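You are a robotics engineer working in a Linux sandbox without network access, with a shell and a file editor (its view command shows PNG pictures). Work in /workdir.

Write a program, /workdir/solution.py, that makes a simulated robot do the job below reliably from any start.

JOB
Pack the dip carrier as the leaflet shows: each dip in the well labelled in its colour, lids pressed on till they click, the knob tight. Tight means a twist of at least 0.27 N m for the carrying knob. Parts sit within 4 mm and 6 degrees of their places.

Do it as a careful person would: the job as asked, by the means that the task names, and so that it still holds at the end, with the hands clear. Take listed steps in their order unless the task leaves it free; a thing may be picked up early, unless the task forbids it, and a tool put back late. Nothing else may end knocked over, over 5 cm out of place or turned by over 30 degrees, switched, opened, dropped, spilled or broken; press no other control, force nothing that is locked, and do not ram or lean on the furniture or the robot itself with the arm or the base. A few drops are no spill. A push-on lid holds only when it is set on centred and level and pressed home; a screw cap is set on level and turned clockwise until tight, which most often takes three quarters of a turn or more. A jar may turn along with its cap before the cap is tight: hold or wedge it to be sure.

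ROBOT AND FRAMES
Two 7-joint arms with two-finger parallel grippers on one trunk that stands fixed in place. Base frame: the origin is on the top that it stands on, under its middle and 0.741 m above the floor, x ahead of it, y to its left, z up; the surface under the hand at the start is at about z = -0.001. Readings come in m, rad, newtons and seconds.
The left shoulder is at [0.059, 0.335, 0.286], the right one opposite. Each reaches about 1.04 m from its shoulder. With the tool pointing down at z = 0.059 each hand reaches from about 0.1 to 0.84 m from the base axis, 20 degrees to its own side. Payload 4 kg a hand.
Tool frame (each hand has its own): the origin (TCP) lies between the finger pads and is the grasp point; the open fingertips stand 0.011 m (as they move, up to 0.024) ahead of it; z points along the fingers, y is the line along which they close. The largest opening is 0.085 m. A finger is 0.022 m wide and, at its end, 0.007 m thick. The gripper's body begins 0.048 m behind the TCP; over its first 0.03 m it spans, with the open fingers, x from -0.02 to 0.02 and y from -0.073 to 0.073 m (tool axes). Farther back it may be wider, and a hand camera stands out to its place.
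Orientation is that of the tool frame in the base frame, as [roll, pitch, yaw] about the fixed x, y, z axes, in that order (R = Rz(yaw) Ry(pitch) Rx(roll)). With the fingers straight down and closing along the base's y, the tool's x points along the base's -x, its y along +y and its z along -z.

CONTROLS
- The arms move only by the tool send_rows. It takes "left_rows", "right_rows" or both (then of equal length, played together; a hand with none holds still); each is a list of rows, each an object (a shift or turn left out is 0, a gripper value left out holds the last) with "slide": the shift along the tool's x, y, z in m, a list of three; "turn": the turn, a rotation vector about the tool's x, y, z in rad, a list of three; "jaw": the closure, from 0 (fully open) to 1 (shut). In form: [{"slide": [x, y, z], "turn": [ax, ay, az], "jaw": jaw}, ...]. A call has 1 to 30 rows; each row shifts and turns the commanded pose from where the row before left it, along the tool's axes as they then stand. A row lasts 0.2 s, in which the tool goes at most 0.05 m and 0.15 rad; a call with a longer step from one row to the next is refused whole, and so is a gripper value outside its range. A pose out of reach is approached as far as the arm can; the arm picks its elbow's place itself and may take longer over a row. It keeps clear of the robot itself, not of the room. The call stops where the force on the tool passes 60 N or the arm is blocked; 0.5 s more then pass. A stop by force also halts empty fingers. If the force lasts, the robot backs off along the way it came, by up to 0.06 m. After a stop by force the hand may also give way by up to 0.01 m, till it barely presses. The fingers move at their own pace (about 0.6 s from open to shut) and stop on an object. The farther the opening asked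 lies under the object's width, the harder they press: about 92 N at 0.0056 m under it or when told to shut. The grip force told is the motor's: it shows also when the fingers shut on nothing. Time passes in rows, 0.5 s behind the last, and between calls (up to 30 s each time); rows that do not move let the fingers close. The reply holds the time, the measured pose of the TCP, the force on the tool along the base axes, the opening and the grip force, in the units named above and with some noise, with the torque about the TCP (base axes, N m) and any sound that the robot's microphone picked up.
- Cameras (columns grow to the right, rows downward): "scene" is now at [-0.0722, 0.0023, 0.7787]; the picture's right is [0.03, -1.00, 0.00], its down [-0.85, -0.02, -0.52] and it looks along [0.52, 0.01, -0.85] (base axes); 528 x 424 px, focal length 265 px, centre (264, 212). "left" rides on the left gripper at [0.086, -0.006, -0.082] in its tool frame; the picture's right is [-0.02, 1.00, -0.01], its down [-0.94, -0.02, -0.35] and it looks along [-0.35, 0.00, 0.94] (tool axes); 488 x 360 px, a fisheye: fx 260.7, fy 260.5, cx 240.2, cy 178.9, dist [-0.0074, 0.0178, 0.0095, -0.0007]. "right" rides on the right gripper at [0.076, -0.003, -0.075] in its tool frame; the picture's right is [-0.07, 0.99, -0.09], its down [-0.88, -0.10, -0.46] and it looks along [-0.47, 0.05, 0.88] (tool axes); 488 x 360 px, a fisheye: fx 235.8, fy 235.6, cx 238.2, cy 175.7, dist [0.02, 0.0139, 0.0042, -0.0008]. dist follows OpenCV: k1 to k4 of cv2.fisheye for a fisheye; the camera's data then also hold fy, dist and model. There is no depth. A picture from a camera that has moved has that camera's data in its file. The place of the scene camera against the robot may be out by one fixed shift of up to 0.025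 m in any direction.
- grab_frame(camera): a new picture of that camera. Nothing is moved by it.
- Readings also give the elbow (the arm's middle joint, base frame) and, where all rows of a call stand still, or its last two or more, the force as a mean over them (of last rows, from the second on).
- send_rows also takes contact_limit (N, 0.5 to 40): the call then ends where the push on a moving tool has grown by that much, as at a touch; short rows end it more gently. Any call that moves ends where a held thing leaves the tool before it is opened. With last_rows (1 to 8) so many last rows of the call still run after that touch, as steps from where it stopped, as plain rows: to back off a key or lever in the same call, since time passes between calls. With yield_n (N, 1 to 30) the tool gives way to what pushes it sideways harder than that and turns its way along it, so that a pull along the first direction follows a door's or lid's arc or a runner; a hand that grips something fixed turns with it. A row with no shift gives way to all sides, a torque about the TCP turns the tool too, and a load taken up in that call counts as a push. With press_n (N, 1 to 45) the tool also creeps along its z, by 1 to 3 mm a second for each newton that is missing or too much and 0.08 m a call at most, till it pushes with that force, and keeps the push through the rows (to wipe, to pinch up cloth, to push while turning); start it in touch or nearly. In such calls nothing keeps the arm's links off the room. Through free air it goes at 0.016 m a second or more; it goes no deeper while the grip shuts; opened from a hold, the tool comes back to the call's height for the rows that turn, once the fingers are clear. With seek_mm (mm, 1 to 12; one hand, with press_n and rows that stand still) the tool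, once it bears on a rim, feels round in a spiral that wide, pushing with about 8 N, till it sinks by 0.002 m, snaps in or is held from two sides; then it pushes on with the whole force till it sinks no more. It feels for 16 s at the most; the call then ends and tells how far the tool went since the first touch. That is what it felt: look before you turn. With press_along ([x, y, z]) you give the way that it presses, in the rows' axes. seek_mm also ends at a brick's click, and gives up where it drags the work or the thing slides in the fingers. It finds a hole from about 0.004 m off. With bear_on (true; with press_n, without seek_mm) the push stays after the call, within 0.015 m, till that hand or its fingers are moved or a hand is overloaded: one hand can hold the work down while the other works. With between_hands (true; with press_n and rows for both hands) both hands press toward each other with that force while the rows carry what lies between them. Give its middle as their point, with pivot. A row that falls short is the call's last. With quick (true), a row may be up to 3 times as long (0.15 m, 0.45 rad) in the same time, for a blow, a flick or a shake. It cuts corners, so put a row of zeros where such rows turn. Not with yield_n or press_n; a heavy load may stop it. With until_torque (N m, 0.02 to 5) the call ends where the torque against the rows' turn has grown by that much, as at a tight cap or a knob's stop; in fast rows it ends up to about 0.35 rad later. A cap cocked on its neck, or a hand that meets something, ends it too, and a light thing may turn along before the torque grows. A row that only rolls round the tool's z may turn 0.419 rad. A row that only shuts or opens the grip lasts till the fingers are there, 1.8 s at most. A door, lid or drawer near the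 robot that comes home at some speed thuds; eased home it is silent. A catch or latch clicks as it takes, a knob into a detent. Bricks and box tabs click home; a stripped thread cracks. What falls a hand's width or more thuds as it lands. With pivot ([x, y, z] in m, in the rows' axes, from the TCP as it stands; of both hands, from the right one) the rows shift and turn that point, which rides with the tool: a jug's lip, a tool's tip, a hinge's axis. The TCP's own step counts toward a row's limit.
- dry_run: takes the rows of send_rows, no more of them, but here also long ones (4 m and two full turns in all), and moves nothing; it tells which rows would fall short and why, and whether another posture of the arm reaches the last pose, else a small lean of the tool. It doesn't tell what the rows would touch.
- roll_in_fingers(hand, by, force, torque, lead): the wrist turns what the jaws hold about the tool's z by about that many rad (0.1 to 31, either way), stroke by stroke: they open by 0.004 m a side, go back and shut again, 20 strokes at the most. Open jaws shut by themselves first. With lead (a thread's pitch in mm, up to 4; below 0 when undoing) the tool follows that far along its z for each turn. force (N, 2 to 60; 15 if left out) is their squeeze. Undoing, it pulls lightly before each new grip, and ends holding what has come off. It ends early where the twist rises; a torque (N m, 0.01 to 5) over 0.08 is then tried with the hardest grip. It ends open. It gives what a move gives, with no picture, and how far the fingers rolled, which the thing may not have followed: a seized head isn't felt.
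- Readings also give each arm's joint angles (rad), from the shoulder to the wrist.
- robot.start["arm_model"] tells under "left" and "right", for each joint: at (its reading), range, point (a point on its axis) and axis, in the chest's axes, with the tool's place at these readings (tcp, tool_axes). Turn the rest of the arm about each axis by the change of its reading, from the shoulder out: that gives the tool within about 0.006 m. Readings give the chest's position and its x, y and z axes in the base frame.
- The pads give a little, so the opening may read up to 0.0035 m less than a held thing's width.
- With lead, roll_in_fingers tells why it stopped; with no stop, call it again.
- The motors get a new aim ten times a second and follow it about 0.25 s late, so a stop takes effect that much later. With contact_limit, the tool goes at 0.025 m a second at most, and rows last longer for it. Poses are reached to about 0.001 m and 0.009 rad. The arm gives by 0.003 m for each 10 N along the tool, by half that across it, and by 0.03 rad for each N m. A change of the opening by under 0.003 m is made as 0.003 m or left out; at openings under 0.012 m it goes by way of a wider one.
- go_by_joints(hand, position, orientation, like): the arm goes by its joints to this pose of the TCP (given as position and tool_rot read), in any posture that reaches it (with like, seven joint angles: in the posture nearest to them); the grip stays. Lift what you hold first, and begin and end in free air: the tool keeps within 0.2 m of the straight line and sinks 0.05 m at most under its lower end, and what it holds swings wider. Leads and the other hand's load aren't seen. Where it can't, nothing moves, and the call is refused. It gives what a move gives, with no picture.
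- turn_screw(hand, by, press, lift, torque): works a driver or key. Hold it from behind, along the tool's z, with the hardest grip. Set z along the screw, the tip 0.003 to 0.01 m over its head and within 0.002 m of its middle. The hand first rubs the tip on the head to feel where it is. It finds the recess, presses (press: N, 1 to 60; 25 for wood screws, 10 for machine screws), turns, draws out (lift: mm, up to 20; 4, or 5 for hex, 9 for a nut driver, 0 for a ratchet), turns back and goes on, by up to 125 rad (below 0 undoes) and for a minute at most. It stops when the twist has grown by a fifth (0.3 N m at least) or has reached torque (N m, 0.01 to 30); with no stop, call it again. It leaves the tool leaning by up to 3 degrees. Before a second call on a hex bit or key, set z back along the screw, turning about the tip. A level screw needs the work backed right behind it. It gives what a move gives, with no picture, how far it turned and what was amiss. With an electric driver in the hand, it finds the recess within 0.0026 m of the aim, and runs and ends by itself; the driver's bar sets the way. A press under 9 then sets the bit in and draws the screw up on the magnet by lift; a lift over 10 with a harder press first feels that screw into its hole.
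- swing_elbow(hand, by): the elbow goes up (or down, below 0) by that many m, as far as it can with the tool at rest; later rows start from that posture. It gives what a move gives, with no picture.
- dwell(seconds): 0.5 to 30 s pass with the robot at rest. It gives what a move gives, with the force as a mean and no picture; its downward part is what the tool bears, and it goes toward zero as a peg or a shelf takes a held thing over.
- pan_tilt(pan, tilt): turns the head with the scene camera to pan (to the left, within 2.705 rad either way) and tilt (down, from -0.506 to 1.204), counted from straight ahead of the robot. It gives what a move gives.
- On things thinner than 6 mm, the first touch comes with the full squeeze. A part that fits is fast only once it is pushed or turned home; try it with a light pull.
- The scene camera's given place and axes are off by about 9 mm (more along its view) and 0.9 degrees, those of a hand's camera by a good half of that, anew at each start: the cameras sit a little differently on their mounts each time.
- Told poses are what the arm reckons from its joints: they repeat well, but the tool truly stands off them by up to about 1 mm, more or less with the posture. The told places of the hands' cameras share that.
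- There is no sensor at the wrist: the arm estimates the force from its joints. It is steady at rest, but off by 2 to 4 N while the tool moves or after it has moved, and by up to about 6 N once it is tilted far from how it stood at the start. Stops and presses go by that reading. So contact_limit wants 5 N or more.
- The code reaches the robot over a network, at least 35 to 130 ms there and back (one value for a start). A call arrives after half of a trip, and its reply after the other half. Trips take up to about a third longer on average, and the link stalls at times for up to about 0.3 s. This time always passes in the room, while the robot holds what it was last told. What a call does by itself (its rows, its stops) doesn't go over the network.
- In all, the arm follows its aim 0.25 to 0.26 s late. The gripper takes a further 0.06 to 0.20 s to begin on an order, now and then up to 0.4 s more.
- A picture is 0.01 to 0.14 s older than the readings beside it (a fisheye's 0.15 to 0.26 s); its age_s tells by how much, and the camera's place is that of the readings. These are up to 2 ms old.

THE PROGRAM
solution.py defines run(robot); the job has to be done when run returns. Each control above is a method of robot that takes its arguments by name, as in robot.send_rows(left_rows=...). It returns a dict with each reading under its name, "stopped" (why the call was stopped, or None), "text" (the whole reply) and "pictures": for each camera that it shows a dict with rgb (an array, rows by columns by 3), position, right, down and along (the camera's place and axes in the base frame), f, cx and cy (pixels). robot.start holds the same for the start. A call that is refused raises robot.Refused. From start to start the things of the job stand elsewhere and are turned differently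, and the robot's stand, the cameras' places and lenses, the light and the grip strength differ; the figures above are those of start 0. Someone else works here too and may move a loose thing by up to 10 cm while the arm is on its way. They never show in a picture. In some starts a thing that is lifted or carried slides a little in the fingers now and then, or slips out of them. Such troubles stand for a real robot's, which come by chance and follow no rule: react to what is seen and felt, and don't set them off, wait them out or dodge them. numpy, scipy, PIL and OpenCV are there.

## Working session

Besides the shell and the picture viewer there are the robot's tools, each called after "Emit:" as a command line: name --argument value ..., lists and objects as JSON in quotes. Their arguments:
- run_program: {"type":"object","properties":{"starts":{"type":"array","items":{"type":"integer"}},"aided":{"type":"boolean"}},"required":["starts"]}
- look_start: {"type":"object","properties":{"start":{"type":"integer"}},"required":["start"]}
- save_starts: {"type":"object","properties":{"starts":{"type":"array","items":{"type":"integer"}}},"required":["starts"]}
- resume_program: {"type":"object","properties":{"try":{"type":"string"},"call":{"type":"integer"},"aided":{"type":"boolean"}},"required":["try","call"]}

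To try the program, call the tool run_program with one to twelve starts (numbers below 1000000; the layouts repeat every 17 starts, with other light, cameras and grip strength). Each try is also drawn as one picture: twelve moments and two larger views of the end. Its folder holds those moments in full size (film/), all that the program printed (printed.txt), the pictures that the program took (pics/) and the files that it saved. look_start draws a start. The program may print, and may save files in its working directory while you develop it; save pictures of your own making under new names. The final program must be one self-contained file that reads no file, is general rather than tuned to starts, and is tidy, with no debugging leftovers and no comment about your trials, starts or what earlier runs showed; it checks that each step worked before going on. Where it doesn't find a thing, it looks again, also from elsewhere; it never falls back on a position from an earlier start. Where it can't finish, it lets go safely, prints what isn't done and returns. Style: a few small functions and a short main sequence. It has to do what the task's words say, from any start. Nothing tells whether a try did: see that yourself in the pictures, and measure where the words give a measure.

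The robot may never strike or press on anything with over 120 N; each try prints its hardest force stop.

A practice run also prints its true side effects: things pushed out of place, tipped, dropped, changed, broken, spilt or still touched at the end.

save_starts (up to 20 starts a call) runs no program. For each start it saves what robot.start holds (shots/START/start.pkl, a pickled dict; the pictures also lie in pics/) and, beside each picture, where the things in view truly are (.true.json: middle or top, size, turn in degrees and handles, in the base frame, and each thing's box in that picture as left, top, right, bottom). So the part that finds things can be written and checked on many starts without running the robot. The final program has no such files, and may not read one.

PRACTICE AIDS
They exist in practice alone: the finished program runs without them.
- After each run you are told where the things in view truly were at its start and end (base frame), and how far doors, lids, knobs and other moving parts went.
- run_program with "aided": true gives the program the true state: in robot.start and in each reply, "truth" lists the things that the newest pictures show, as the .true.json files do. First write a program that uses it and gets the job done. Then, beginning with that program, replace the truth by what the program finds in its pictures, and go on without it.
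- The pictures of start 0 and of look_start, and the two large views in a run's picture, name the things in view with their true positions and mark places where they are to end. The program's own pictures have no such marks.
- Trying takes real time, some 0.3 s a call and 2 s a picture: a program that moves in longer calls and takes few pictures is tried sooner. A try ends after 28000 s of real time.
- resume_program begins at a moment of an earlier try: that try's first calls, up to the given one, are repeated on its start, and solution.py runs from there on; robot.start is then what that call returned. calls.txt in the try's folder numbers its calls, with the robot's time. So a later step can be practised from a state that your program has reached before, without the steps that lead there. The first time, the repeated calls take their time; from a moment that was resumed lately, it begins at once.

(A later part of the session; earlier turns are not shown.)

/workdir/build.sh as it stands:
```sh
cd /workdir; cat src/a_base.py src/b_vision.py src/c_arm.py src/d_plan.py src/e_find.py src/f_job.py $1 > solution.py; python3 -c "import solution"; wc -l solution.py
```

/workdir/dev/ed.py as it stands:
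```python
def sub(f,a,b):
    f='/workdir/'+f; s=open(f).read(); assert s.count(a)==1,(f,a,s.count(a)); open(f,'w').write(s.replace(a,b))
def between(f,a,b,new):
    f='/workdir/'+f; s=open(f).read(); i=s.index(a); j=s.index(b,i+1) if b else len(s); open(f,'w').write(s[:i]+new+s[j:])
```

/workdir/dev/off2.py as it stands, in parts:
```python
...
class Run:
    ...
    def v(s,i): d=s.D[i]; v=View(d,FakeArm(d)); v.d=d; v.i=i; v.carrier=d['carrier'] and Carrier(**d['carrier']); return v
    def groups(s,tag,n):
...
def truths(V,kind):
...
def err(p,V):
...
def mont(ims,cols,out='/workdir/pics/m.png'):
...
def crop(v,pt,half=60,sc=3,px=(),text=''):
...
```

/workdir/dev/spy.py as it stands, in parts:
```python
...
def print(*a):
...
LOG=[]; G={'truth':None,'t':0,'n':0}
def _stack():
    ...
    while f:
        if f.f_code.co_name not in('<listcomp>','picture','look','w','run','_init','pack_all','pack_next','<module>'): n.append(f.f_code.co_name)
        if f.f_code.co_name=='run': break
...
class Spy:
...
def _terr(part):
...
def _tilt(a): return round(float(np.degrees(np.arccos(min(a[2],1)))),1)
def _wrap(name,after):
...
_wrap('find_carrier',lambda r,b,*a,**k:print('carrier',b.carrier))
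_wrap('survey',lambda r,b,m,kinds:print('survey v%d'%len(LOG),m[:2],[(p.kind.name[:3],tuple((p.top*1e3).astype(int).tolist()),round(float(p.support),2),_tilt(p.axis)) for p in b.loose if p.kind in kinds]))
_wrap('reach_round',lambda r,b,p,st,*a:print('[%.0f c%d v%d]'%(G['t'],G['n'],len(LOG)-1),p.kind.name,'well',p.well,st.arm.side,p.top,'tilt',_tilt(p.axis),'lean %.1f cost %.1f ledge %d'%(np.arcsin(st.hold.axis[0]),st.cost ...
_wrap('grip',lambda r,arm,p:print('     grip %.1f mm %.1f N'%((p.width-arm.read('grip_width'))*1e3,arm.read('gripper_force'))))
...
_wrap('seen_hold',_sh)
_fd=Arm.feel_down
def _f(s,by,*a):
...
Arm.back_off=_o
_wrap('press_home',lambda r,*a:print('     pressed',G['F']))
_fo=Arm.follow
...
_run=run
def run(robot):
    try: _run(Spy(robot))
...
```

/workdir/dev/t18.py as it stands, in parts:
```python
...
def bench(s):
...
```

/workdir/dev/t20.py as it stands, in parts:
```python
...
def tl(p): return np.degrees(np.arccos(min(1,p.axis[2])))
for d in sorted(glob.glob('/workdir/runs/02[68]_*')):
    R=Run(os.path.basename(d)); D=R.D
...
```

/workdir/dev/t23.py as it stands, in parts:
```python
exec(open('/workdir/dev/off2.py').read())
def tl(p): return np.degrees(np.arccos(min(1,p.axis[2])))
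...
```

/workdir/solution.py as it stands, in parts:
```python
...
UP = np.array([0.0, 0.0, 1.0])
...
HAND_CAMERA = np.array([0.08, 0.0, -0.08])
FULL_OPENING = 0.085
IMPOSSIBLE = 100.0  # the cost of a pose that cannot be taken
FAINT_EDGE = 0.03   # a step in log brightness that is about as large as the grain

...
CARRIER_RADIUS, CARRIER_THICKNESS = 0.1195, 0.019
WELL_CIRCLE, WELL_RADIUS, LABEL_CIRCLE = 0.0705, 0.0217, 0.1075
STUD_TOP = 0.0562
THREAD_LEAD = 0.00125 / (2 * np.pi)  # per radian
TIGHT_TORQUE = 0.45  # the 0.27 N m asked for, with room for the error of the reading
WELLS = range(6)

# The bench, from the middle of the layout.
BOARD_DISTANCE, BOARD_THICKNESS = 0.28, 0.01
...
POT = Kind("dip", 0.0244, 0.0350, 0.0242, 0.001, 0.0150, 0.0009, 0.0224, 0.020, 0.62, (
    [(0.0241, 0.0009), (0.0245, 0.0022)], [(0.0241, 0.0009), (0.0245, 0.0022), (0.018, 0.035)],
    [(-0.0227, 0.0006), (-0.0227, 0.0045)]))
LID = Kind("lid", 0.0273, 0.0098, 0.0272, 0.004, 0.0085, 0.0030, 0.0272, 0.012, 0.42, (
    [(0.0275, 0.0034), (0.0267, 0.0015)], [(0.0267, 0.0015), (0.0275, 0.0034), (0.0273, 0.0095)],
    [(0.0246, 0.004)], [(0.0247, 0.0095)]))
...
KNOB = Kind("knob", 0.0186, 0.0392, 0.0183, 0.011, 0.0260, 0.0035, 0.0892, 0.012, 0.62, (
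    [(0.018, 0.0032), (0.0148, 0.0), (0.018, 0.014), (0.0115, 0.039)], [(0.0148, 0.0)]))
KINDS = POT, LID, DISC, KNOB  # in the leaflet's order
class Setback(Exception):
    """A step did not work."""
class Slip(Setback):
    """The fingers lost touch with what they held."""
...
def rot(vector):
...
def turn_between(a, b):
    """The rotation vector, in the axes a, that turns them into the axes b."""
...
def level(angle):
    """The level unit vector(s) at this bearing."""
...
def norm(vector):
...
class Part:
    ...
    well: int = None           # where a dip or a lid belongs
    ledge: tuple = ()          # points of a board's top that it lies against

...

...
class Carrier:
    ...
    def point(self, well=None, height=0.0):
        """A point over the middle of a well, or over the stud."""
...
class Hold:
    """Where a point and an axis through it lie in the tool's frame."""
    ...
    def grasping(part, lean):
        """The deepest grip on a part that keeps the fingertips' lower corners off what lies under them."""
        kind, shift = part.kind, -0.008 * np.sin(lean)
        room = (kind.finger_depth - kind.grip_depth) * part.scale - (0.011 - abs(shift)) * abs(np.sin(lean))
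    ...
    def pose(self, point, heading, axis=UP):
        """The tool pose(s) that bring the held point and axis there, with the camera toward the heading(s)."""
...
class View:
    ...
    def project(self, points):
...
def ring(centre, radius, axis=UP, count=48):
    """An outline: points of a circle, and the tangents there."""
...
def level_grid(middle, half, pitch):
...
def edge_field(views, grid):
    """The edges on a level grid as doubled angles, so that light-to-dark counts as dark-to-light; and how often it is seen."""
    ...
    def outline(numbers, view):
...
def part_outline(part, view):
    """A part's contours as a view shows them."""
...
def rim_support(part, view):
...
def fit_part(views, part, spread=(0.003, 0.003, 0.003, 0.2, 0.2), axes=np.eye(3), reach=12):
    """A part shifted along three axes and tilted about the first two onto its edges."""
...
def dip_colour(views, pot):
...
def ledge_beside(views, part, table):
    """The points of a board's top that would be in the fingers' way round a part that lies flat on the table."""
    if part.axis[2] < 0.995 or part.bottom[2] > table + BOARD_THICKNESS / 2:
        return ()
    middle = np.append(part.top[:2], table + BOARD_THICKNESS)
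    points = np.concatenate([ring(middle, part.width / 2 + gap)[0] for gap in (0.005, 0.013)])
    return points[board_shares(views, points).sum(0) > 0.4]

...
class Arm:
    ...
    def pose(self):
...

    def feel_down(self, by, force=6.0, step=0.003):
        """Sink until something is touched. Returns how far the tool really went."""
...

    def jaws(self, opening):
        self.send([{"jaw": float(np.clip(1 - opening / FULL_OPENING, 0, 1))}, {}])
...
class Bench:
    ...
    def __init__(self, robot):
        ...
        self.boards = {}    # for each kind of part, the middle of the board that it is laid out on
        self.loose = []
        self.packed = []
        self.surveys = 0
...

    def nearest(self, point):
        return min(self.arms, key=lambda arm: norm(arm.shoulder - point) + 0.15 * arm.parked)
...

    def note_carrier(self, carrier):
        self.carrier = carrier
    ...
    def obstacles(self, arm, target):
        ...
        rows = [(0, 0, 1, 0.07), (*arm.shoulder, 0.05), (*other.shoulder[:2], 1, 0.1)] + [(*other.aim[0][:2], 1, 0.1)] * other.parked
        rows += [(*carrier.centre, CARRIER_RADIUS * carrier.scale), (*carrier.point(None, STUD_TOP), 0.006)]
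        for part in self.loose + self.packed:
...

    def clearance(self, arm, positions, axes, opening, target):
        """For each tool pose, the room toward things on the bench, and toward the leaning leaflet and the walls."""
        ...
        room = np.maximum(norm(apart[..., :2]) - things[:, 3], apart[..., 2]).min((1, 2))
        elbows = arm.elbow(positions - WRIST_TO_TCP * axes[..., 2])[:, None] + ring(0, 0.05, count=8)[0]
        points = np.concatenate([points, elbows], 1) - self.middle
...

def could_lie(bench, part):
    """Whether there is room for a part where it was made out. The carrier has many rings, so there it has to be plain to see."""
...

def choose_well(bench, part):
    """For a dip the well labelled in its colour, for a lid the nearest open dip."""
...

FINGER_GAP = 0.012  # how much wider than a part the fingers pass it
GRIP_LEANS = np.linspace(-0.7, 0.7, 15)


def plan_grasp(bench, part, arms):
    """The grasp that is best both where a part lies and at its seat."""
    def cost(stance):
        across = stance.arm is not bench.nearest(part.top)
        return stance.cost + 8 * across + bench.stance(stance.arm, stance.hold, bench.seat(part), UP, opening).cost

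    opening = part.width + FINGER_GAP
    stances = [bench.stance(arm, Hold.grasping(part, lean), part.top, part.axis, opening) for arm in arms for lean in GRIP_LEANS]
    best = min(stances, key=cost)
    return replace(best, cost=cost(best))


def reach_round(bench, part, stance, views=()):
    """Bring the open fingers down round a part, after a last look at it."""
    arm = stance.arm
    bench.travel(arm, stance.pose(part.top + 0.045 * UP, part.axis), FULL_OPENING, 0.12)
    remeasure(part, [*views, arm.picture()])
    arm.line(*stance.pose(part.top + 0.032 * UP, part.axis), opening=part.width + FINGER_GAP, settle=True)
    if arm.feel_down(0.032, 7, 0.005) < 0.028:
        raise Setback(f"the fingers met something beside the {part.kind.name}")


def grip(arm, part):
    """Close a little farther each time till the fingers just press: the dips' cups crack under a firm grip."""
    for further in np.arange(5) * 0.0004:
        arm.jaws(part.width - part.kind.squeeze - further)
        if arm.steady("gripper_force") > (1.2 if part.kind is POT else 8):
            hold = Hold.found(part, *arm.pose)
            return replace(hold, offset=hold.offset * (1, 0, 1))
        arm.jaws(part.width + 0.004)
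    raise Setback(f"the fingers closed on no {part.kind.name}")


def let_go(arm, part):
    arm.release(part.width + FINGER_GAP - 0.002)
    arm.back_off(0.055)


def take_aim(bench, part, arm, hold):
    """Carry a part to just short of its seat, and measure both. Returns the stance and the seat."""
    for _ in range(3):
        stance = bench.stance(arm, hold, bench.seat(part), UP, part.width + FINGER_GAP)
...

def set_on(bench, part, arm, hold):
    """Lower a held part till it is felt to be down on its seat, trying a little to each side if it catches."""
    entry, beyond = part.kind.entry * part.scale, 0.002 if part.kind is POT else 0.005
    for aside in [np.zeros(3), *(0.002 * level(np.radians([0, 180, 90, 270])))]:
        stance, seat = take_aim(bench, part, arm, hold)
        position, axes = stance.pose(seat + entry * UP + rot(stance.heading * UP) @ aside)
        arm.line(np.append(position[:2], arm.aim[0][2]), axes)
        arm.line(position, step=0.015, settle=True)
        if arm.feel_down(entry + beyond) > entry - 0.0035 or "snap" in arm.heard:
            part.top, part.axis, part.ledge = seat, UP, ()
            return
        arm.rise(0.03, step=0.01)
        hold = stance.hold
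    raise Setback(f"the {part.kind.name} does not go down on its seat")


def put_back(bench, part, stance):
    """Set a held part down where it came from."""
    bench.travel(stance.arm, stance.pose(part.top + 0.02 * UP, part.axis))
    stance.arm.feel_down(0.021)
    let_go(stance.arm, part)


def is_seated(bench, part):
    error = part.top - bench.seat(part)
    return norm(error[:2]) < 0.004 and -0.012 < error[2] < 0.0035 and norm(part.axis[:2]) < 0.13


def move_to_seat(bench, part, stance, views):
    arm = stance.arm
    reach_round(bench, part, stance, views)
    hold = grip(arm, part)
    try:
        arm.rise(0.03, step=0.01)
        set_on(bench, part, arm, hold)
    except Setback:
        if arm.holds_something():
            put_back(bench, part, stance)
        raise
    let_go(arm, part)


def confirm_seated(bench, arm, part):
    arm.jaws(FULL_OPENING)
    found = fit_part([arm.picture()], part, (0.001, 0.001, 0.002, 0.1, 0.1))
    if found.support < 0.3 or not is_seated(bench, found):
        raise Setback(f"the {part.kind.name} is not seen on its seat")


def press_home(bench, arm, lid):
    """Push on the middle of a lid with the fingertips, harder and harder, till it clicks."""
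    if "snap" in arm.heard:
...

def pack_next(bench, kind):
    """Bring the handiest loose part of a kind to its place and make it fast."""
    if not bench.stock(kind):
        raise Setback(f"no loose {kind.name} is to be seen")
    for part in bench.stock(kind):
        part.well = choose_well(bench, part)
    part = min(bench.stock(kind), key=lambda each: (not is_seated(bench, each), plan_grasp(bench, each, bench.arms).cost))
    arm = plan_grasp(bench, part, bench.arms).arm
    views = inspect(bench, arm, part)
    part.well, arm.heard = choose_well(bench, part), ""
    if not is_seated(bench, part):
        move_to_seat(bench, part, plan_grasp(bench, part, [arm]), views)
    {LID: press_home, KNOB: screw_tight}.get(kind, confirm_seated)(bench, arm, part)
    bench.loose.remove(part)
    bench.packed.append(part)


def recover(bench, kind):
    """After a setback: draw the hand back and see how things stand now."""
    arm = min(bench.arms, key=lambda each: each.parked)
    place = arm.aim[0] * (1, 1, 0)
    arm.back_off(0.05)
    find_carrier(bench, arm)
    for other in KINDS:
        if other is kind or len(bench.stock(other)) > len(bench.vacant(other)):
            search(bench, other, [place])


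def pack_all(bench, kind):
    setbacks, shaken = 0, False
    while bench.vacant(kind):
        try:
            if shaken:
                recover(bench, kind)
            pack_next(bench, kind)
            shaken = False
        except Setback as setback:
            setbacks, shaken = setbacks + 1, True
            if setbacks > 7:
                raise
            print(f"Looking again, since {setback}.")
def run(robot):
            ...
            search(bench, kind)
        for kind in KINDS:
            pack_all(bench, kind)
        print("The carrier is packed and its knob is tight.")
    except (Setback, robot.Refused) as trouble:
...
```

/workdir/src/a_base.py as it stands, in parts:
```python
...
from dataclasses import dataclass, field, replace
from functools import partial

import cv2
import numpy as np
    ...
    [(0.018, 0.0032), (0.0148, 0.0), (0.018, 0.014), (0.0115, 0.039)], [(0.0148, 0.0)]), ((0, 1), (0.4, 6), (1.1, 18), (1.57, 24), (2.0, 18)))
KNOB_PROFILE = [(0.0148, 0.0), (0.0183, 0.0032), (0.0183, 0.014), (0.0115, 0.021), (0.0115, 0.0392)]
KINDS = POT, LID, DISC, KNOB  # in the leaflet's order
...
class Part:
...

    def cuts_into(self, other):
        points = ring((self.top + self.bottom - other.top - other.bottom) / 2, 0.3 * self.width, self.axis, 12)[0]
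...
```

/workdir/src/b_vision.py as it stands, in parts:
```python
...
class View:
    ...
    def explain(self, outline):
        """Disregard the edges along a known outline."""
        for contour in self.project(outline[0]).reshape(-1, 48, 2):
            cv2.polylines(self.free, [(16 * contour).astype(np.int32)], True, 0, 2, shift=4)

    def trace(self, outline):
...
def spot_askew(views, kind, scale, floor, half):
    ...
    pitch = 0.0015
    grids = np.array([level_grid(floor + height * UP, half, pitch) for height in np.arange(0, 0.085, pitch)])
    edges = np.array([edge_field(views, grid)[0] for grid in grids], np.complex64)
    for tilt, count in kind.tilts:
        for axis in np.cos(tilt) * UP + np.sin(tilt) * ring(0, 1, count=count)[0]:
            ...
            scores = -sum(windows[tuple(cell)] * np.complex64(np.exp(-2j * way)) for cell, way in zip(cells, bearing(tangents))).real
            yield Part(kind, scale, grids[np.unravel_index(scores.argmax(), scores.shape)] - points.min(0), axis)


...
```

View /workdir/pics/m.png

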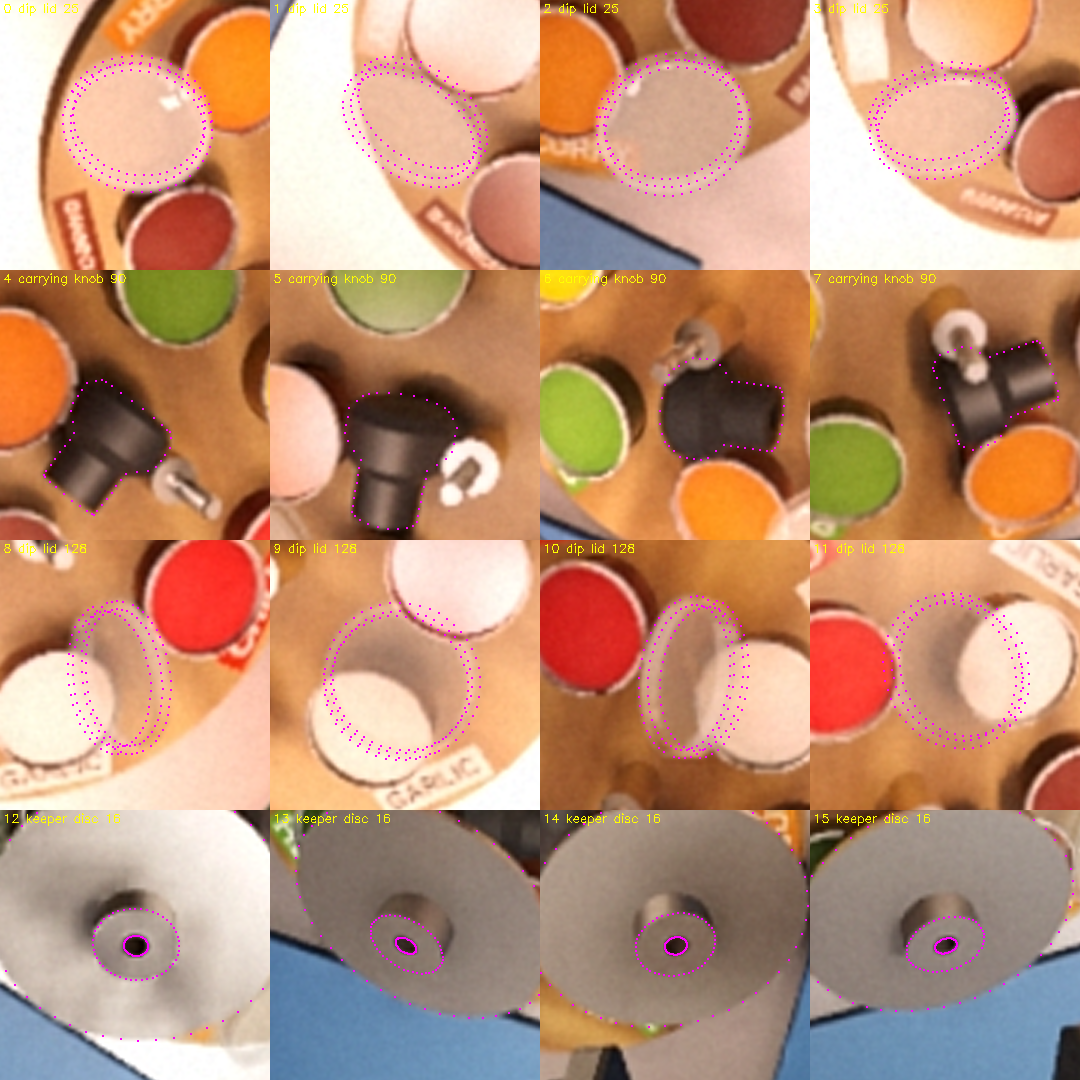

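```bash
cd /workdir && python3 - <<'E'
exec(open('/workdir/dev/ed.py').read())
A,B,C,D,E,F=['src/'+n+'.py' for n in 'a_base b_vision c_arm d_plan e_find f_job'.split()]
sub(A,'[(0.0148, 0.0), (0.0183, 0.0032), (0.0183, 0.014), (0.0115, 0.021), (0.0115, 0.0392)]','[(0.0148, 0.0), (0.0185, 0.0032), (0.0185, 0.015), (0.012, 0.021), (0.012, 0.0392)]')
sub(A,"    ledge: tuple = ()          # points of a board's top that it lies against","    beside: tuple = ()         # what else was seen next to it, as upright cylinders")
sub(A,'''    def cuts_into(self''','''    def cylinders(self):
        """Upright cylinders (x, y, top, radius) round its gripped and its widest stretch."""
        rings = (self.width / 2, 0.0), np.multiply(self.kind.contours[0][0], self.scale)
        return [(*(self.top - depth * self.axis + radius * norm(self.axis[:2]) * UP), radius) for radius, depth in rings]

    def cuts_into(self''')
sub(A,"kind, shift = part.kind, -0.008 * np.sin(lean)","kind, shift = part.kind, 0.0 if part.toppled else -0.008 * np.sin(lean)")
sub(A,'STUD_TOP = 0.0562','COLLAR_TOP, STUD_TOP = 0.027, 0.0562')
sub(B,'''    grids = np.array([level_grid(floor + height * UP, half, pitch) for height in np.arange(0, 0.085, pitch)])
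    edges = np.array([edge_field(views, grid)[0] for grid in grids], np.complex64)
''','''    grid = level_grid(floor, half, pitch)
    edges = np.array([edge_field(views, grid + height * UP)[0] for height in np.arange(0, 0.09, pitch)], np.complex64)
''')
sub(B,'''            yield Part(kind, scale, grids[np.unravel_index(scores.argmax(), scores.shape)] - points.min(0), axis)
''','''            layer, row, column = np.unravel_index(scores.argmax(), scores.shape)
            yield Part(kind, scale, grid[row, column] + layer * pitch * UP - points.min(0), axis)
''')
sub(B,'''        for contour in self.project(outline[0]).reshape(-1, 48, 2):
            cv2.polylines(self.free, [(16 * contour).astype(np.int32)], True, 0, 2, shift=4)
''','''        contours = (16 * self.project(outline[0])).astype(np.int32).reshape(-1, 48, 2)
        cv2.polylines(self.free, list(contours), True, 0, 2, shift=4)
''')
sub(B,'''    """The points of a board's top that would be in the fingers' way round a part that lies flat on the table."""''','''    """Cylinders for a board's edge that would be in the fingers' way round a part that lies flat on the table."""''')
sub(B,"        return ()\n    middle","        return []\n    middle")
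sub(B,"    return points[board_shares(views, points).sum(0) > 0.4]","    return [(*point, 0.004) for point in points[board_shares(views, points).sum(0) > 0.4]]")

between(C,'    def feel_down','    def jaws','''    def feel(self, by, force=6.0, step=0.003, way=-UP):
        """Go on until something is touched. Returns how far the tool really went."""
        (start, axes), told = self.aim, self.pose[0]
        if self.line(start + by * way, step=step, contact_limit=force):
            self.aim = start + (self.pose[0] - start) @ way * way, axes
        return (self.pose[0] - told) @ way

''')
sub(D,'''        self.loose = []
''','''        self.homes = []     # the parts as they were laid out
        self.loose = []
''')
between(D,'        rows += [(*carrier.centre, CARRIER','    def clearance','''        rows += [(*carrier.point(None, top), radius * carrier.scale)
                 for top, radius in ((0, CARRIER_RADIUS), (COLLAR_TOP, 0.011), (STUD_TOP, 0.006))]
        for part in self.loose + self.packed:
            rows += part.cylinders() if norm((part.top - target)[:2]) > 0.01 else part.beside
        return np.array(rows)

''')
sub(D,'''        elbows = arm.elbow(''','''        room = np.minimum(room, points[:, FINGERTIP_POINTS:, 2].min(1) - self.table - BOARD_THICKNESS)
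        elbows = arm.elbow(''')
sub(A,'FULL_OPENING = 0.085\n','FULL_OPENING = 0.085\nFINGERTIP_POINTS = 6  # the first ones of hand_points\n')
sub(D,'''    def nearest(self''','''    def ground(self, points):
        """The height of the carrier or the table under some points."""
        carrier = self.carrier
        apart = [norm((points - carrier.point(well))[:, :2]) / carrier.scale for well in (None, *WELLS)]
        on_carrier = (apart[0] < CARRIER_RADIUS - 0.004) & (np.min(apart[1:], 0) > WELL_RADIUS)
        return np.where(on_carrier, carrier.centre[2], self.table)

    def nearest(self''')
sub(D,'''    def note_carrier(''','''    def missing(self, kind):
        return len(self.vacant(kind)) - len(self.stock(kind))

    def note_carrier(''')

between(E,'def could_lie','def choose_well','''def confirmed(bench, views, guesses, strictness):
    """Those guesses at parts, fitted, that the views bear out and that there is room for; the best first."""
    known, found = bench.loose + bench.packed, []
    fitted = [fit_part(views, guess) for guess in guesses if not any(map(guess.overlaps, known))]
    for support, part in sorted(((whole_support(part, views), part) for part in fitted), key=lambda each: -each[0]):
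        foot = ring(part.bottom, 0.7 * part.kind.radius, part.axis)[0]
        sunk = any(foot[:, 2] < bench.ground(foot) - 0.006)
        if support > strictness * part.kind.clarity * (0.7 if part.toppled else 1) and not sunk and not any(map(part.overlaps, known + found)):
            found.append(replace(part, colour=dip_colour(views, part)))
    return found


def standing_parts(bench, views, kinds, middle, half, strictness):
    """The parts, not known yet, that stand on the table or a board round a place."""
    bottoms = [np.append(middle[:2], bench.table + lift) for lift in np.linspace(0, BOARD_THICKNESS, 3)]
    guesses = [guess for kind in filter(bench.vacant, kinds)
               for guess in spot_parts(views, kind, bench.carrier.scale, bottoms, half, len(bench.vacant(kind)) + int(50 * half))]
    return [part for part in confirmed(bench, views, guesses, strictness) if norm((part.top - middle)[:2]) < half]


def fallen_parts(bench, views, kind, middle):
    """The parts, not known yet, that lie in any way on anything round a place."""
    for view, part in product(views, bench.loose):
        view.explain(part_outline(part, view.eye))
    guesses = spot_askew(views, kind, bench.carrier.scale, np.append(middle[:2], bench.table), 0.2)
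    return [part for part in confirmed(bench, views, guesses, 0.68) if part.support > 0.36]


def survey(bench, middle):
    """Look over an area from four places, other ones each time. What is known of the carrier is blotted out."""
    carrier, arm, swing, views = bench.carrier, bench.nearest(middle), (0.0, 0.0, 0.7, -0.7)[bench.surveys % 4], []
    bench.surveys += 1
    for twist, aside in ((0.8, 0.09), (0.8, -0.09), (-0.8, -0.09), (-0.8, 0.09)):
        with suppress(Setback):
            views.append(bench.look(arm, middle, (-0.02, aside, 0.22), 0.0, swing + twist, earlier=views))
    for view, well in product(views, bench.vacant(POT)):
        view.explain(ring(carrier.point(well), WELL_RADIUS * carrier.scale))
    for view, part in product(views, bench.packed):
        view.explain(part_outline(part, view.eye))
    return views


def take_stock(bench, parts):
    """Note more loose parts, and forget the most doubtful ones of a kind that there would be too many of."""
    parts, bench.loose = sorted(bench.loose + parts, key=lambda part: -part.support), []
    for part in parts:
        if bench.missing(part.kind) and not any(map(part.overlaps, bench.loose)):
            bench.loose.append(part)


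def search(bench, kind, places=()):
    """Survey some places, the board for this kind and then its surroundings, till all such parts are accounted for."""
    board, fallen = bench.boards[kind], []
    around = [board - 0.17 * bench.back, 1.5 * board - 0.5 * bench.middle, bench.middle - 0.15 * bench.back, 2 * bench.middle - board]
    for place in [*places, board, bench.carrier.centre, *around]:
        views = survey(bench, place)
        if len(views) > 1:
            kinds = [other for other in KINDS if norm(bench.boards[other] - board) < 0.01]
            bench.loose = [part for part in bench.loose if part.kind not in kinds or norm(part.top - place) > 0.22]
            take_stock(bench, standing_parts(bench, views, kinds, place, 0.28, 0.62))
            fallen += fallen_parts(bench, views, kind, place) if bench.missing(kind) else []
            take_stock(bench, [part for part in fallen if part.support > 0.46])
        if not bench.missing(kind):
            return
    take_stock(bench, fallen)


def inspect(bench, arm, part):
    """Measure a part from near by, and see whether something has been put beside it. Returns the views."""
    views = [bench.look(arm, part.top, (0.04, 0.06, 0.09))]
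    views.append(bench.look(arm, part.top, (0.04, -0.06, 0.09), twist=arm.polar(*arm.aim)[3], earlier=views))
    remeasure(part, views)
    part.colour = max(part.colour, dip_colour(views, part), key=lambda colour: np.nan_to_num(np.ptp(colour)))
    strays = standing_parts(bench, views, KINDS, part.top, 0.1, 0.85)
    part.beside = sum((stray.cylinders() for stray in strays), ledge_beside(views, part, bench.table))
    return views


def remeasure(part, views):
    """Update a part from some views, of which the newest has to show it as well. It leans only if that fits clearly better."""
    found = fit_part(views, part)
    upright = fit_part(views, replace(found, axis=UP), (0.003, 0.003, 0.004, 1e-4, 1e-4))
    tilt = norm(found.axis[:2])
    if tilt < 0.1 or tilt < 0.3 and whole_support(found, views) < 1.08 * whole_support(upright, views):
        found = upright
    if found.support < 0.3 or rim_support(found, views[-1]) < 0.22:
        raise Setback(f"the {part.kind.name} is not where it was")
    part.top, part.axis = found.top, found.axis


''')

between(F,'FINGER_GAP =','def grip(','''FINGER_GAP = 0.012  # how much wider than a part the fingers pass it
MEETING_POINT = np.array([0.43, 0.0, 0.27])


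def plan_rest(bench, part, arm, hold):
    """The stance and the place for standing a part on a board: the handiest free and level one where a part was laid out."""
    def option(home):
        top = home.bottom + part.kind.height * part.scale * UP
        taken = any(norm((top - other.top)[:2]) < 1.1 * (part.kind.radius + other.kind.radius)
                    for other in bench.loose if other is not part)
        penalty = 30 * norm(home.axis[:2]) + IMPOSSIBLE * taken
        return bench.stance(arm, hold, top, UP, part.width + FINGER_GAP, penalty=lambda *pose: penalty), top

    return min(map(option, bench.homes), key=lambda each: each[0].cost)


def plan_grasp(bench, part, arms):
    """The grasp that is best both where a part lies and where it goes: its seat, or a board if it has to be stood up."""
    def cost(stance):
        arm, hold = stance.arm, stance.hold
        goal = plan_rest(bench, part, arm, hold)[0] if part.toppled else bench.stance(arm, hold, bench.seat(part), UP, opening)
        return stance.cost + goal.cost + 8 * (arm is not bench.nearest(part.top))

    opening, leans = part.width + FINGER_GAP, np.arange(-0.7, 1.25 if part.toppled else 0.75, 0.1)
    stances = [bench.stance(arm, Hold.grasping(part, lean), part.top, part.axis, opening) for arm, lean in product(arms, leans)]
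    best = min(stances, key=cost)
    return best, cost(best)


def reach_round(bench, part, stance, views=()):
    """Bring the open fingers round a part, after a last look at it."""
    arm, way = stance.arm, stance.pose(part.top, part.axis)[1][:, 2]
    bench.travel(arm, stance.pose(part.top - 0.045 * way, part.axis), FULL_OPENING, 0.12)
    remeasure(part, [*views, arm.picture()])
    arm.line(*stance.pose(part.top - 0.032 * way, part.axis), opening=part.width + FINGER_GAP, settle=True)
    if arm.feel(0.032, 7, 0.005, way) < 0.028:
        raise Setback(f"the fingers met something beside the {part.kind.name}")


''')
between(F,'def let_go','def take_aim','''def let_go(arm, part):
    """Open the jaws by degrees, since a thin rim may cling to a pad, and rise."""
    for gap in (0.003, 0.0065, 0.01):
        arm.release(part.width + gap)
    arm.back_off(0.055)


''')
between(F,'def set_on','def is_seated','''def set_on(bench, part, arm, hold):
    """Lower a held part on its seat, trying a little to each side if it catches. Returns whether it was felt to go down."""
    entry, beyond = part.kind.entry * part.scale, 0.002 if part.kind is POT else 0.005
    for aside in [np.zeros(3), *(0.002 * level(np.radians([0, 180, 90, 270])))]:
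        stance, seat = take_aim(bench, part, arm, hold)
        position, axes = stance.pose(seat + entry * UP + rot(stance.heading * UP) @ aside)
        arm.line(np.append(position[:2], arm.aim[0][2]), axes)
        arm.line(position, step=0.015, settle=True)
        if arm.feel(entry + beyond) > entry - 0.0035 or "snap" in arm.heard:
            part.top, part.axis, part.beside = seat, UP, ()
            return True
        arm.rise(0.03, step=0.01)
        hold = stance.hold
    return False


def hand_over(bench, lid, giver, hold):
    """Turn a held lid over: the other hand takes it from the far side, jaws crosswise. Returns that hand and its hold."""
    taker, hold, new_hold = bench.other(giver), seen_hold(giver.picture(), lid, hold), Hold.grasping(lid, 0)
    way, opening = (giver.shoulder - taker.shoulder) / norm(giver.shoulder - taker.shoulder), lid.width + FINGER_GAP
    held = replace(lid, top=MEETING_POINT, axis=way)
    giving = bench.stance(giver, hold, held.top, way, penalty=lambda _, axes: axes[:, 2, 0]).pose(held.top, way)
    taking = bench.stance(taker, new_hold, held.bottom, -way, penalty=lambda _, axes: -40 * abs(axes[:, 2, 1])).pose(held.bottom, -way)
    bench.travel(giver, (giving[0] + 0.1 * way, giving[1]))
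    giver.parked = True
    try:
        bench.travel(taker, (taking[0] - 0.1 * way, taking[1]), opening)
        giver.line(*giving, settle=True)
        taker.line(taking[0] - 0.02 * way, settle=True)
        taker.feel(0.02, 7, 0.005, way)
        grip(taker, held)
        giver.release(opening)
    finally:
        with suppress(Setback):
            giver.line(giver.aim[0] + 0.1 * way)
        bench.park(giver)
    return taker, new_hold


def put_down(bench, part, arm, hold):
    """Stand a held part on a board."""
    stance, top = plan_rest(bench, part, arm, hold)
    bench.travel(arm, stance.pose(top + 0.02 * UP))
    arm.feel(0.022)
    part.top, part.axis, part.beside = top, UP, ()
    let_go(arm, part)


''')
between(F,'def move_to_seat','def confirm_seated','''def move_to_seat(bench, part, stance, views):
    """Pick a part up and set it on. One that lies the wrong way up is only stood right, to be picked up anew."""
    arm = stance.arm
    reach_round(bench, part, stance, views)
    hold = grip(arm, part)
    try:
        arm.rise(0.03, step=0.01)
        if part.toppled:
            raise Setback(f"the {part.kind.name} lay on its side")
        if not set_on(bench, part, arm, hold):
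            if part.kind is LID and not bench.missing(LID):
                arm, hold = hand_over(bench, part, arm, hold)
            raise Setback(f"the {part.kind.name} does not go down on its seat")
    except Setback:
        if arm.holds_something():
            put_down(bench, part, arm, hold)
        else:
            bench.loose.remove(part)
        raise
    let_go(arm, part)


''')
s=open('/workdir/'+F).read().replace('feel_down','feel'); open('/workdir/'+F,'w').write(s)
sub(F,'arm.feel(0.016) > 0.015','arm.feel(0.016) > 0.014')
between(F,'def pack_next','def run(','''def pack_next(bench, kind):
    """Bring a loose part of a kind to its place and make it fast: one that is on the carrier already, else the handiest."""
    def effort(part):
        return plan_grasp(bench, part, bench.arms)[1] + 60 * (norm(part.top - bench.carrier.centre) > 0.14) - 1000 * is_seated(bench, part)

    if not bench.stock(kind):
        raise Setback(f"no loose {kind.name} is to be seen")
    for part in bench.stock(kind):
        part.well = choose_well(bench, part)
    part = min(bench.stock(kind), key=effort)
    arm = plan_grasp(bench, part, bench.arms)[0].arm
    views = inspect(bench, arm, part)
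    part.well, arm.heard = choose_well(bench, part), ""
    if not is_seated(bench, part):
        move_to_seat(bench, part, plan_grasp(bench, part, [arm])[0], views)
    {LID: press_home, KNOB: screw_tight}.get(kind, confirm_seated)(bench, arm, part)
    bench.loose.remove(part)
    bench.packed.append(part)


def recover(bench, kind):
    """After a setback: draw the hand back and see how things stand now."""
    arm = min(bench.arms, key=lambda each: each.parked)
    place = arm.aim[0] * (1, 1, 0)
    arm.back_off(0.05)
    find_carrier(bench, arm)
    search(bench, kind, [place])


def pack_one(bench, kind):
    for attempt in range(ATTEMPTS):
        try:
            if attempt:
                recover(bench, kind)
            return pack_next(bench, kind)
        except Setback as setback:
            print(f"Looking again, since {setback}.")
    raise Setback(f"a {kind.name} could not be packed in {ATTEMPTS} attempts")


''')
sub(A,'WELLS = range(6)\n','WELLS = range(6)\nATTEMPTS = 10  # for each part\n')
sub(F,'''        for kind in KINDS:
            pack_all(bench, kind)
''','''        bench.homes = [replace(part) for part in bench.loose]
        for kind in KINDS:
            while bench.vacant(kind):
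                pack_one(bench, kind)
''')
S='dev/spy.py'
s=open('/workdir/'+S).read().replace('feel_down','feel').replace('p.ledge','p.beside').replace("'pack_all'","'pack_one'"); open('/workdir/'+S,'w').write(s)
between(S,"_wrap('survey'","_wrap('reach_round'",'''_ps=lambda P:[(p.kind.name[:3],*(p.top*1e3).astype(int).tolist(),round(float(p.support),2),int(_tilt(p.axis))) for p in P]
def _sp(r,b,V,kinds,m,half,st):
    V[-1].d.update(mid=m,known=[(p.kind.name,p.top,p.axis) for p in b.loose],packed=[(p.kind.name,p.top,p.well) for p in b.packed])
    if r or half>0.2: print('survey' if half>0.2 else '     STRAYS','v%d'%len(LOG),m[:2],_ps(r))
_wrap('standing_parts',_sp)
_wrap('fallen_parts',lambda r,*a:print('   fallen',[(_ps([p])[0],_terr(p)[8:]) for p in r]))
_wrap('put_down',lambda r,b,p,arm,h:print('[%.0f c%d] put down'%(G['t'],G['n']),arm.side,p.top,'short %.1f'%(G['short']*1e3)))
_wrap('hand_over',lambda r,*a:print('[%.0f c%d] handed over'%(G['t'],G['n']),'short %.1f'%(G['short']*1e3)))
''')
sub(S,"print('     pressed',G['F'])","print('     pressed',G['F'],'seat %.1f touch %.1f'%(G['seat'],16-G['short']*1e3))")
E
cat > dev/inject.py <<'E'

# ======== dev: drop things on purpose
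_ta=take_aim; _sr=Spy.__getattr__
def take_aim(bench,part,arm,hold):
    rng=G.setdefault('rng',np.random.default_rng(int(abs(bench.middle[0])*1e6)+SEED)); left=G.setdefault('drops',dict(DROPS))
    if left.get(part.kind.name,0)>0 and rng.random()<(0.6 if part.kind is LID else 1) and norm(arm.aim[0][:2]-part.top[:2])<0.03 and norm(part.top-bench.carrier.centre)>0.17:
        left[part.kind.name]-=1
        st=bench.stance(arm,hold,bench.seat(part),UP,part.width+FINGER_GAP); position,axes=st.pose(bench.carrier.point(part.well,STUD_TOP+part.kind.height+0.012))
        path=arm.arc((position-0.045*level(st.heading),axes),position[2]); path+=[path[-1],(position-0.02*level(st.heading),axes),(position,axes),(position,axes),(position,axes)]
        k=int(rng.integers(len(path)-3))
        rows=[{"slide": (a[1].T @ (b[0] - a[0])).tolist(), "turn": turn_between(a[1], b[1]).tolist()} for a, b in zip([arm.aim] + path, path)]
        rows[k]['jaw']=1-(part.width+0.012)/0.085; m=min(k+4,len(rows)); arm.aim=path[m-1]
        with suppress(Setback): arm.send(rows[:m])
        arm.robot.dwell(seconds=2)
        T=arm.robot.grab_frame(camera='scene').get('truth') or []
        print('[%.0f c%d] DROP'%(G['t'],G['n']),part.kind.name,'row %d/%d'%(k,len(path)),arm.aim[0],[(t['centre'],t['tilt']) for t in T if t['name'].endswith(part.kind.name[-4:]) and all(norm((t['centre']-p.top)[:2])>0.006 for p in bench.loose+bench.packed if p.kind is part.kind and p is not part)])
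        raise Slip('dropped on purpose')
    return _ta(bench,part,arm,hold)
E
cat > inj.sh <<'E'
cd /workdir; (cat dev/spy.py; echo "SEED=$1; DROPS={'lid':$2,'keeper disc':$3,'knob':$4}"; cat dev/inject.py) > /tmp/inj.py; sh build.sh /tmp/inj.py
E
sh inj.sh 0 4 1 1; python3 -m pyflakes solution.py 2>/dev/null | head
```

```text
1484 solution.py
```

```bash
cd /workdir && python3 - <<'E'
exec(open('/workdir/dev/ed.py').read())
sub('src/a_base.py','from functools import partial\n','from functools import partial\nfrom itertools import product\n')
E
cat > dev/t24.py <<'E'
exec(open('/workdir/dev/off2.py').read())
def tl(p): return np.degrees(np.arccos(min(1,p.axis[2])))
for d in sorted(glob.glob('/workdir/runs/02[68]_*')):
    R=Run(os.path.basename(d)); D=R.D; B=Bench.__new__(Bench); B.packed=[]; B.loose=[]; msg=[]
    for V,kinds in zip(R.groups('survey',4)[:2],([LID,KNOB],[POT,DISC])):
        B.carrier=V[0].carrier; mid=np.mean([v.d['p']+v.d['R']@[-0.02,y,0.22] for v,y in zip(V,(.09,-.09,-.09,.09))],0)
        P=standing_parts(B,V,kinds,mid,0.28,0.62); take_stock(B,P)
        msg+=[len(P),[(p.kind.name,round(float(p.support),2),round(float(norm(err(p,V))*1e3)),p in B.loose) for p in P if norm(err(p,V))>0.005],'min %.2f'%min(p.support for p in P if norm(err(p,V))<0.005)]
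    print(R.name,[B.missing(k) for k in KINDS],*msg)
    for i in range(len(D)-2):
        if D[i]['tag'].startswith('inspect') and D[i+1]['tag'].startswith('inspect') and D[i+2]['tag'].startswith('reach_round'):
            V=[R.v(i+k) for k in range(3)]; p,A=D[i+2]['p'],D[i+2]['R']; aim=p+A@[0,0,0.015]-0.045*UP
            g=replace(min(B.loose,key=lambda q:norm(q.top-aim)))
            if norm(g.top-aim)>0.015: continue
            t=min(truths(V,g.kind),key=lambda t:norm(t['centre']-aim)); row=[]
            for n in (2,3):
                try: remeasure(g,V[:n]); row+=[tl(g),norm(err(g,V))*1e3]
                except Setback: row+=[99,99]
            if abs(row[0]-t['tilt'])>4 or abs(row[2]-t['tilt'])>4 or row[3]>2.6: print('    ',i,g.kind.name,t['tilt'],np.round(row,1))
E
time python3 dev/t24.py
```

```text
026_start22 [0, 0, 0, 0] 7 [] min 0.52 7 [] min 0.62
026_start30 [0, 0, 0, 0] 7 [] min 0.44 7 [] min 0.61
     74 lid 0 [0.  2.9 0.  2.6]
026_start32 [0, 0, 0, 0] 7 [] min 0.41 7 [] min 0.59
     205 lid 13 [18.8  2.3 11.9  0.6]
     230 lid 12 [18.1  2.  11.4  1.3]
026_start43 [0, 0, 0, 0] 7 [] min 0.49 7 [] min 0.42
028_start17 [0, 0, 0, 0] 7 [] min 0.40 7 [] min 0.48
     29 dip 0 [ 0.   0.8 99.  99. ]
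028_start18 [0, 0, 0, 0] 7 [] min 0.60 7 [] min 0.60
028_start20 [0, 0, 0, 0] 7 [] min 0.69 7 [] min 0.66
028_start23 [0, 0, 0, 0] 7 [] min 0.41 7 [] min 0.64
028_start24 [0, 0, 0, 0] 7 [] min 0.42 7 [] min 0.55
     34 dip 0 [ 0.   1.3 99.  99. ]
028_start25 [0, 0, 0, 0] 7 [] min 0.52 7 [] min 0.63
028_start27 [0, 0, 0, 0] 7 [] min 0.57 7 [] min 0.60
028_start28 [0, 0, 0, 0] 7 [] min 0.64 7 [] min 0.63
028_start31 [0, 0, 0, 0] 7 [] min 0.51 7 [] min 0.48
028_start33 [4, 1, 0, 0] 6 [] min 0.46 3 [] min 0.52
real	2m2.581s
user	3m32.051s
sys	0m3.172s
```

```bash
cd /workdir && head -5 runs/028_start33/log.txt | cut -c1-120; cat > /tmp/a.py <<'E'
exec(open('/workdir/dev/off2.py').read())
ims=[]
for name,i in (('028_start17',29),('028_start24',34)):
    R=Run(name); V=[R.v(i+k) for k in range(3)]; p,A=V[2].d['p'],V[2].d['R']; aim=p+A@[0,0,0.015]-0.045*UP; sc=V[0].carrier.scale
    t=min(truths(V[:2],POT),key=lambda t:norm(t['centre']-aim)); g=Part(POT,sc,np.array(t['centre'])+POT.height*sc/2*UP); remeasure(g,V[:2])
    print([rim_support(g,v) for v in V],[(u['name'],u['centre']) for u in truths(V[2:],POT) if u['name']==t['name']],t['centre'])
    ims+=[crop(v,g.top,90,2,[v.project(part_outline(g,v.eye)[0,:48])]) for v in V]
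mont(ims,3)
E
python3 /tmp/a.py
```

```text
cal left Carrier(centre=array([ 0.3284, -0.0607,  0.0177]), yaw=np.float64(0.6106852459411565), scale=np.float64(0.94751
cal right Carrier(centre=array([ 0.3284, -0.0615,  0.0177]), yaw=np.float64(0.6103113771337277), scale=np.float64(0.9471
survey v20 [ 0.293  -0.3403] [('kno', (378, -394, 46), 0.78, 0.5), ('lid', (404, -278, 19), 0.64, 0.7), ('lid', (328, -2
survey v24 [ 0.3284 -0.0615] [('kno', (378, -394, 46), 0.78, 0.5), ('lid', (404, -278, 19), 0.64, 0.7), ('lid', (369, -4
survey v28 [ 0.1445 -0.3194] [('kno', (378, -394, 46), 0.78, 0.5), ('lid', (404, -278, 19), 0.64, 0.7), ('lid', (369, -4
[np.float64(0.6932675200442441), np.float64(0.5167161890417827), np.float64(0.10248975581374191)] [('chili dip', [0.359, 0.289, 0.027])] [0.338, 0.223, 0.027]
[np.float64(0.6227031207629716), np.float64(0.7328897684975569), np.float64(0.108012184033497)] [('curry dip', [0.386, 0.452, 0.021])] [0.444, 0.469, 0.021]
```

View /workdir/pics/m.png

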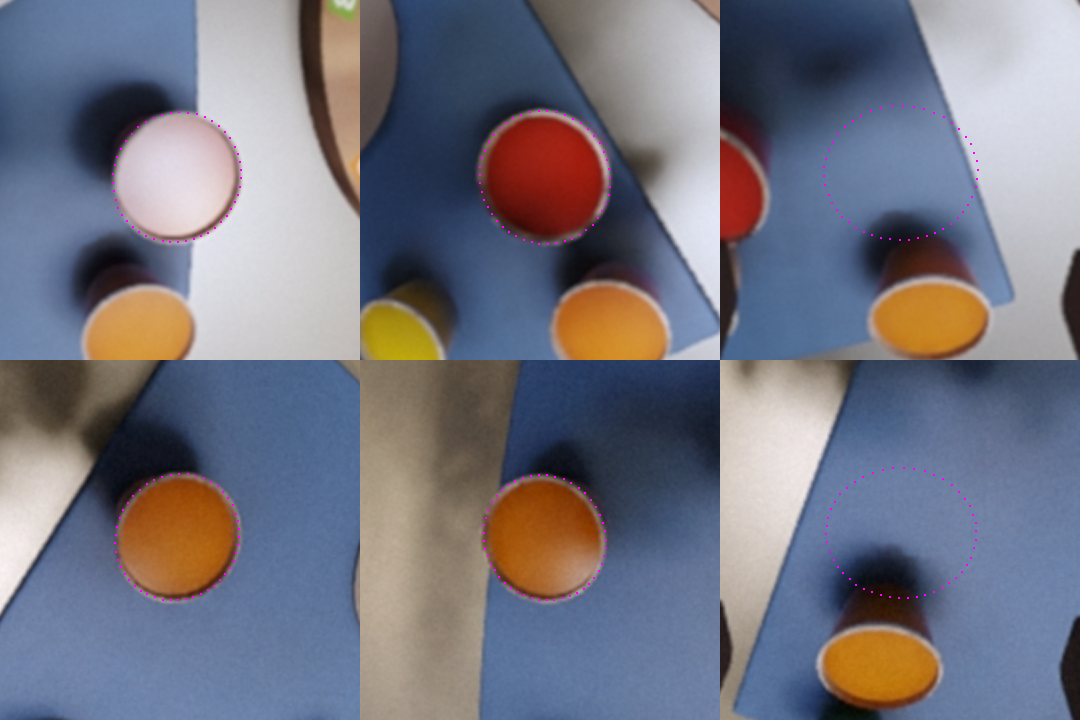

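```bash
cd /workdir && sh inj.sh 0 4 1 1; grep -n survey runs/028_start33/log.txt | head -6 | cut -c1-330
```

```text
1485 solution.py
3:survey v20 [ 0.293  -0.3403] [('kno', (378, -394, 46), 0.78, 0.5), ('lid', (404, -278, 19), 0.64, 0.7), ('lid', (328, -225, 18), 0.5, 0.8), ('lid', (369, -460, 15), 0.49, 15.6), ('lid', (290, -458, 13), 0.37, 12.9), ('lid', (198, -298, 18), 0.36, 1.3)]
4:survey v24 [ 0.3284 -0.0615] [('kno', (378, -394, 46), 0.78, 0.5), ('lid', (404, -278, 19), 0.64, 0.7), ('lid', (369, -460, 15), 0.49, 15.6), ('lid', (290, -458, 13), 0.37, 12.9), ('lid', (198, -298, 18), 0.36, 1.3), ('lid', (328, -224, 18), 0.47, 8.6)]
5:survey v28 [ 0.1445 -0.3194] [('kno', (378, -394, 46), 0.78, 0.5), ('lid', (404, -278, 19), 0.64, 0.7), ('lid', (369, -460, 15), 0.49, 15.6), ('lid', (329, -226, 19), 0.59, 0.7), ('lid', (197, -298, 19), 0.46, 1.2), ('lid', (289, -458, 13), 0.43, 13.5), ('lid', (196, -434, 15), 0.39, 15.2)]
6:survey v32 [0.371  0.2143] [('dip', (472, 304, 44), 0.68, 1.8), ('kee', (437, 149, 24), 0.65, 0.5), ('dip', (325, 158, 43), 0.59, 0.4), ('dip', (284, 255, 43), 0.58, 1.8), ('dip', (298, 340, 42), 0.56, 0.7), ('dip', (345, 340, 43), 0.55, 1.1), ('dip', (265, 157, 42), 0.54, 2.0)]
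10:survey v40 [0.4727 0.304 ] [('dip', (265, 157, 42), 0.54, 2.0), ('dip', (345, 340, 43), 0.59, 0.7), ('dip', (299, 339, 43), 0.59, 2.4), ('dip', (391, 281, 43), 0.58, 0.6), ('kee', (437, 149, 24), 0.57, 0.3), ('dip', (283, 255, 42), 0.55, 1.3), ('dip', (325, 158, 42), 0.52, 0.6)]
53:survey v90 [ 0.4424 -0.2208] [('lid', (369, -460, 16), 0.49, 16.8), ('lid', (197, -298, 19), 0.46, 1.2), ('kno', (378, -394, 46), 0.75, 0.8), ('lid', (446, -251, 19), 0.49, 2.0)]
```

Emit:
run_program --starts '[18]' --aided true

```text
start 18: the program ran to its end; ended at 1518 s after 880 calls; force stops 0; side effects: none; picture: runs/035_start18/film.png
truly, at the start (base frame, m): dip carrier middle [0.413, 0.116, 0.029], turned -109.0 degrees; barbecue dip middle [0.536, 0.465, 0.02], turned -132.0 degrees; garlic dip middle [0.328, 0.47, 0.02], turned -82.0 degrees; chili dip middle [0.344, 0.298, 0.02], turned 71.0 degrees; mustard dip middle [0.398, 0.274, 0.02], turned -147.0 degrees; herb dip middle [0.349, 0.386, 0.02], turned -165.0 degrees; curry dip middle [0.436, 0.438, 0.02], turned 149.0 degrees; keeper disc middle [0.53, 0.317, 0.01], turned 170.0 degrees; dip lid middle [0.293, -0.093, 0.008], turned 78.0 degrees; dip lid middle [0.494, -0.26, 0.008], turned 22.0 degrees; dip lid middle [0.298, -0.222, 0.008], turned -157.0 degrees; dip lid middle [0.403, -0.082, 0.008], turned -137.0 degrees; dip lid middle [0.414, -0.18, 0.008], turned 122.0 degrees; dip lid middle [0.363, -0.249, 0.008], turned 21.0 degrees; carrying knob middle [0.484, -0.187, 0.022], turned -102.0 degrees; dip pot board middle [0.448, 0.361, -0.002], turned -95.0 degrees
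truly, at the end (base frame, m): dip carrier middle [0.413, 0.116, 0.029], turned -109.0 degrees; barbecue dip middle [0.348, 0.137, 0.016], turned 158.0 degrees; garlic dip middle [0.362, 0.07, 0.016], turned -128.0 degrees; chili dip middle [0.426, 0.048, 0.016], turned 44.0 degrees; mustard dip middle [0.478, 0.092, 0.016], turned 170.0 degrees; herb dip middle [0.463, 0.159, 0.016], turned 171.0 degrees; curry dip middle [0.4, 0.181, 0.016], turned 112.0 degrees; keeper disc middle [0.414, 0.116, 0.045], turned -18.0 degrees; dip lid middle [0.362, 0.07, 0.032], turned 56.0 degrees; dip lid middle [0.426, 0.048, 0.032], turned -6.0 degrees; dip lid middle [0.478, 0.092, 0.032], turned -58.0 degrees; dip lid middle [0.463, 0.159, 0.032], turned -100.0 degrees; dip lid middle [0.4, 0.181, 0.032], turned -166.0 degrees; dip lid middle [0.348, 0.137, 0.032], turned -7.0 degrees; carrying knob middle [0.413, 0.116, 0.071], turned 87.0 degrees; dip leaflet middle [0.663, 0.066, 0.126], turned -95.0 degrees
[393] Looking again, since dropped on purpose.
[494] Looking again, since dropped on purpose.
[564] Looking again, since dropped on purpose.
[642] Looking again, since dropped on purpose.
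[917] Looking again, since the lid is not where it was.
[1091] Looking again, since dropped on purpose.
[1204] Looking again, since dropped on purpose.
[1515] The carrier is packed and its knob is tight.
```

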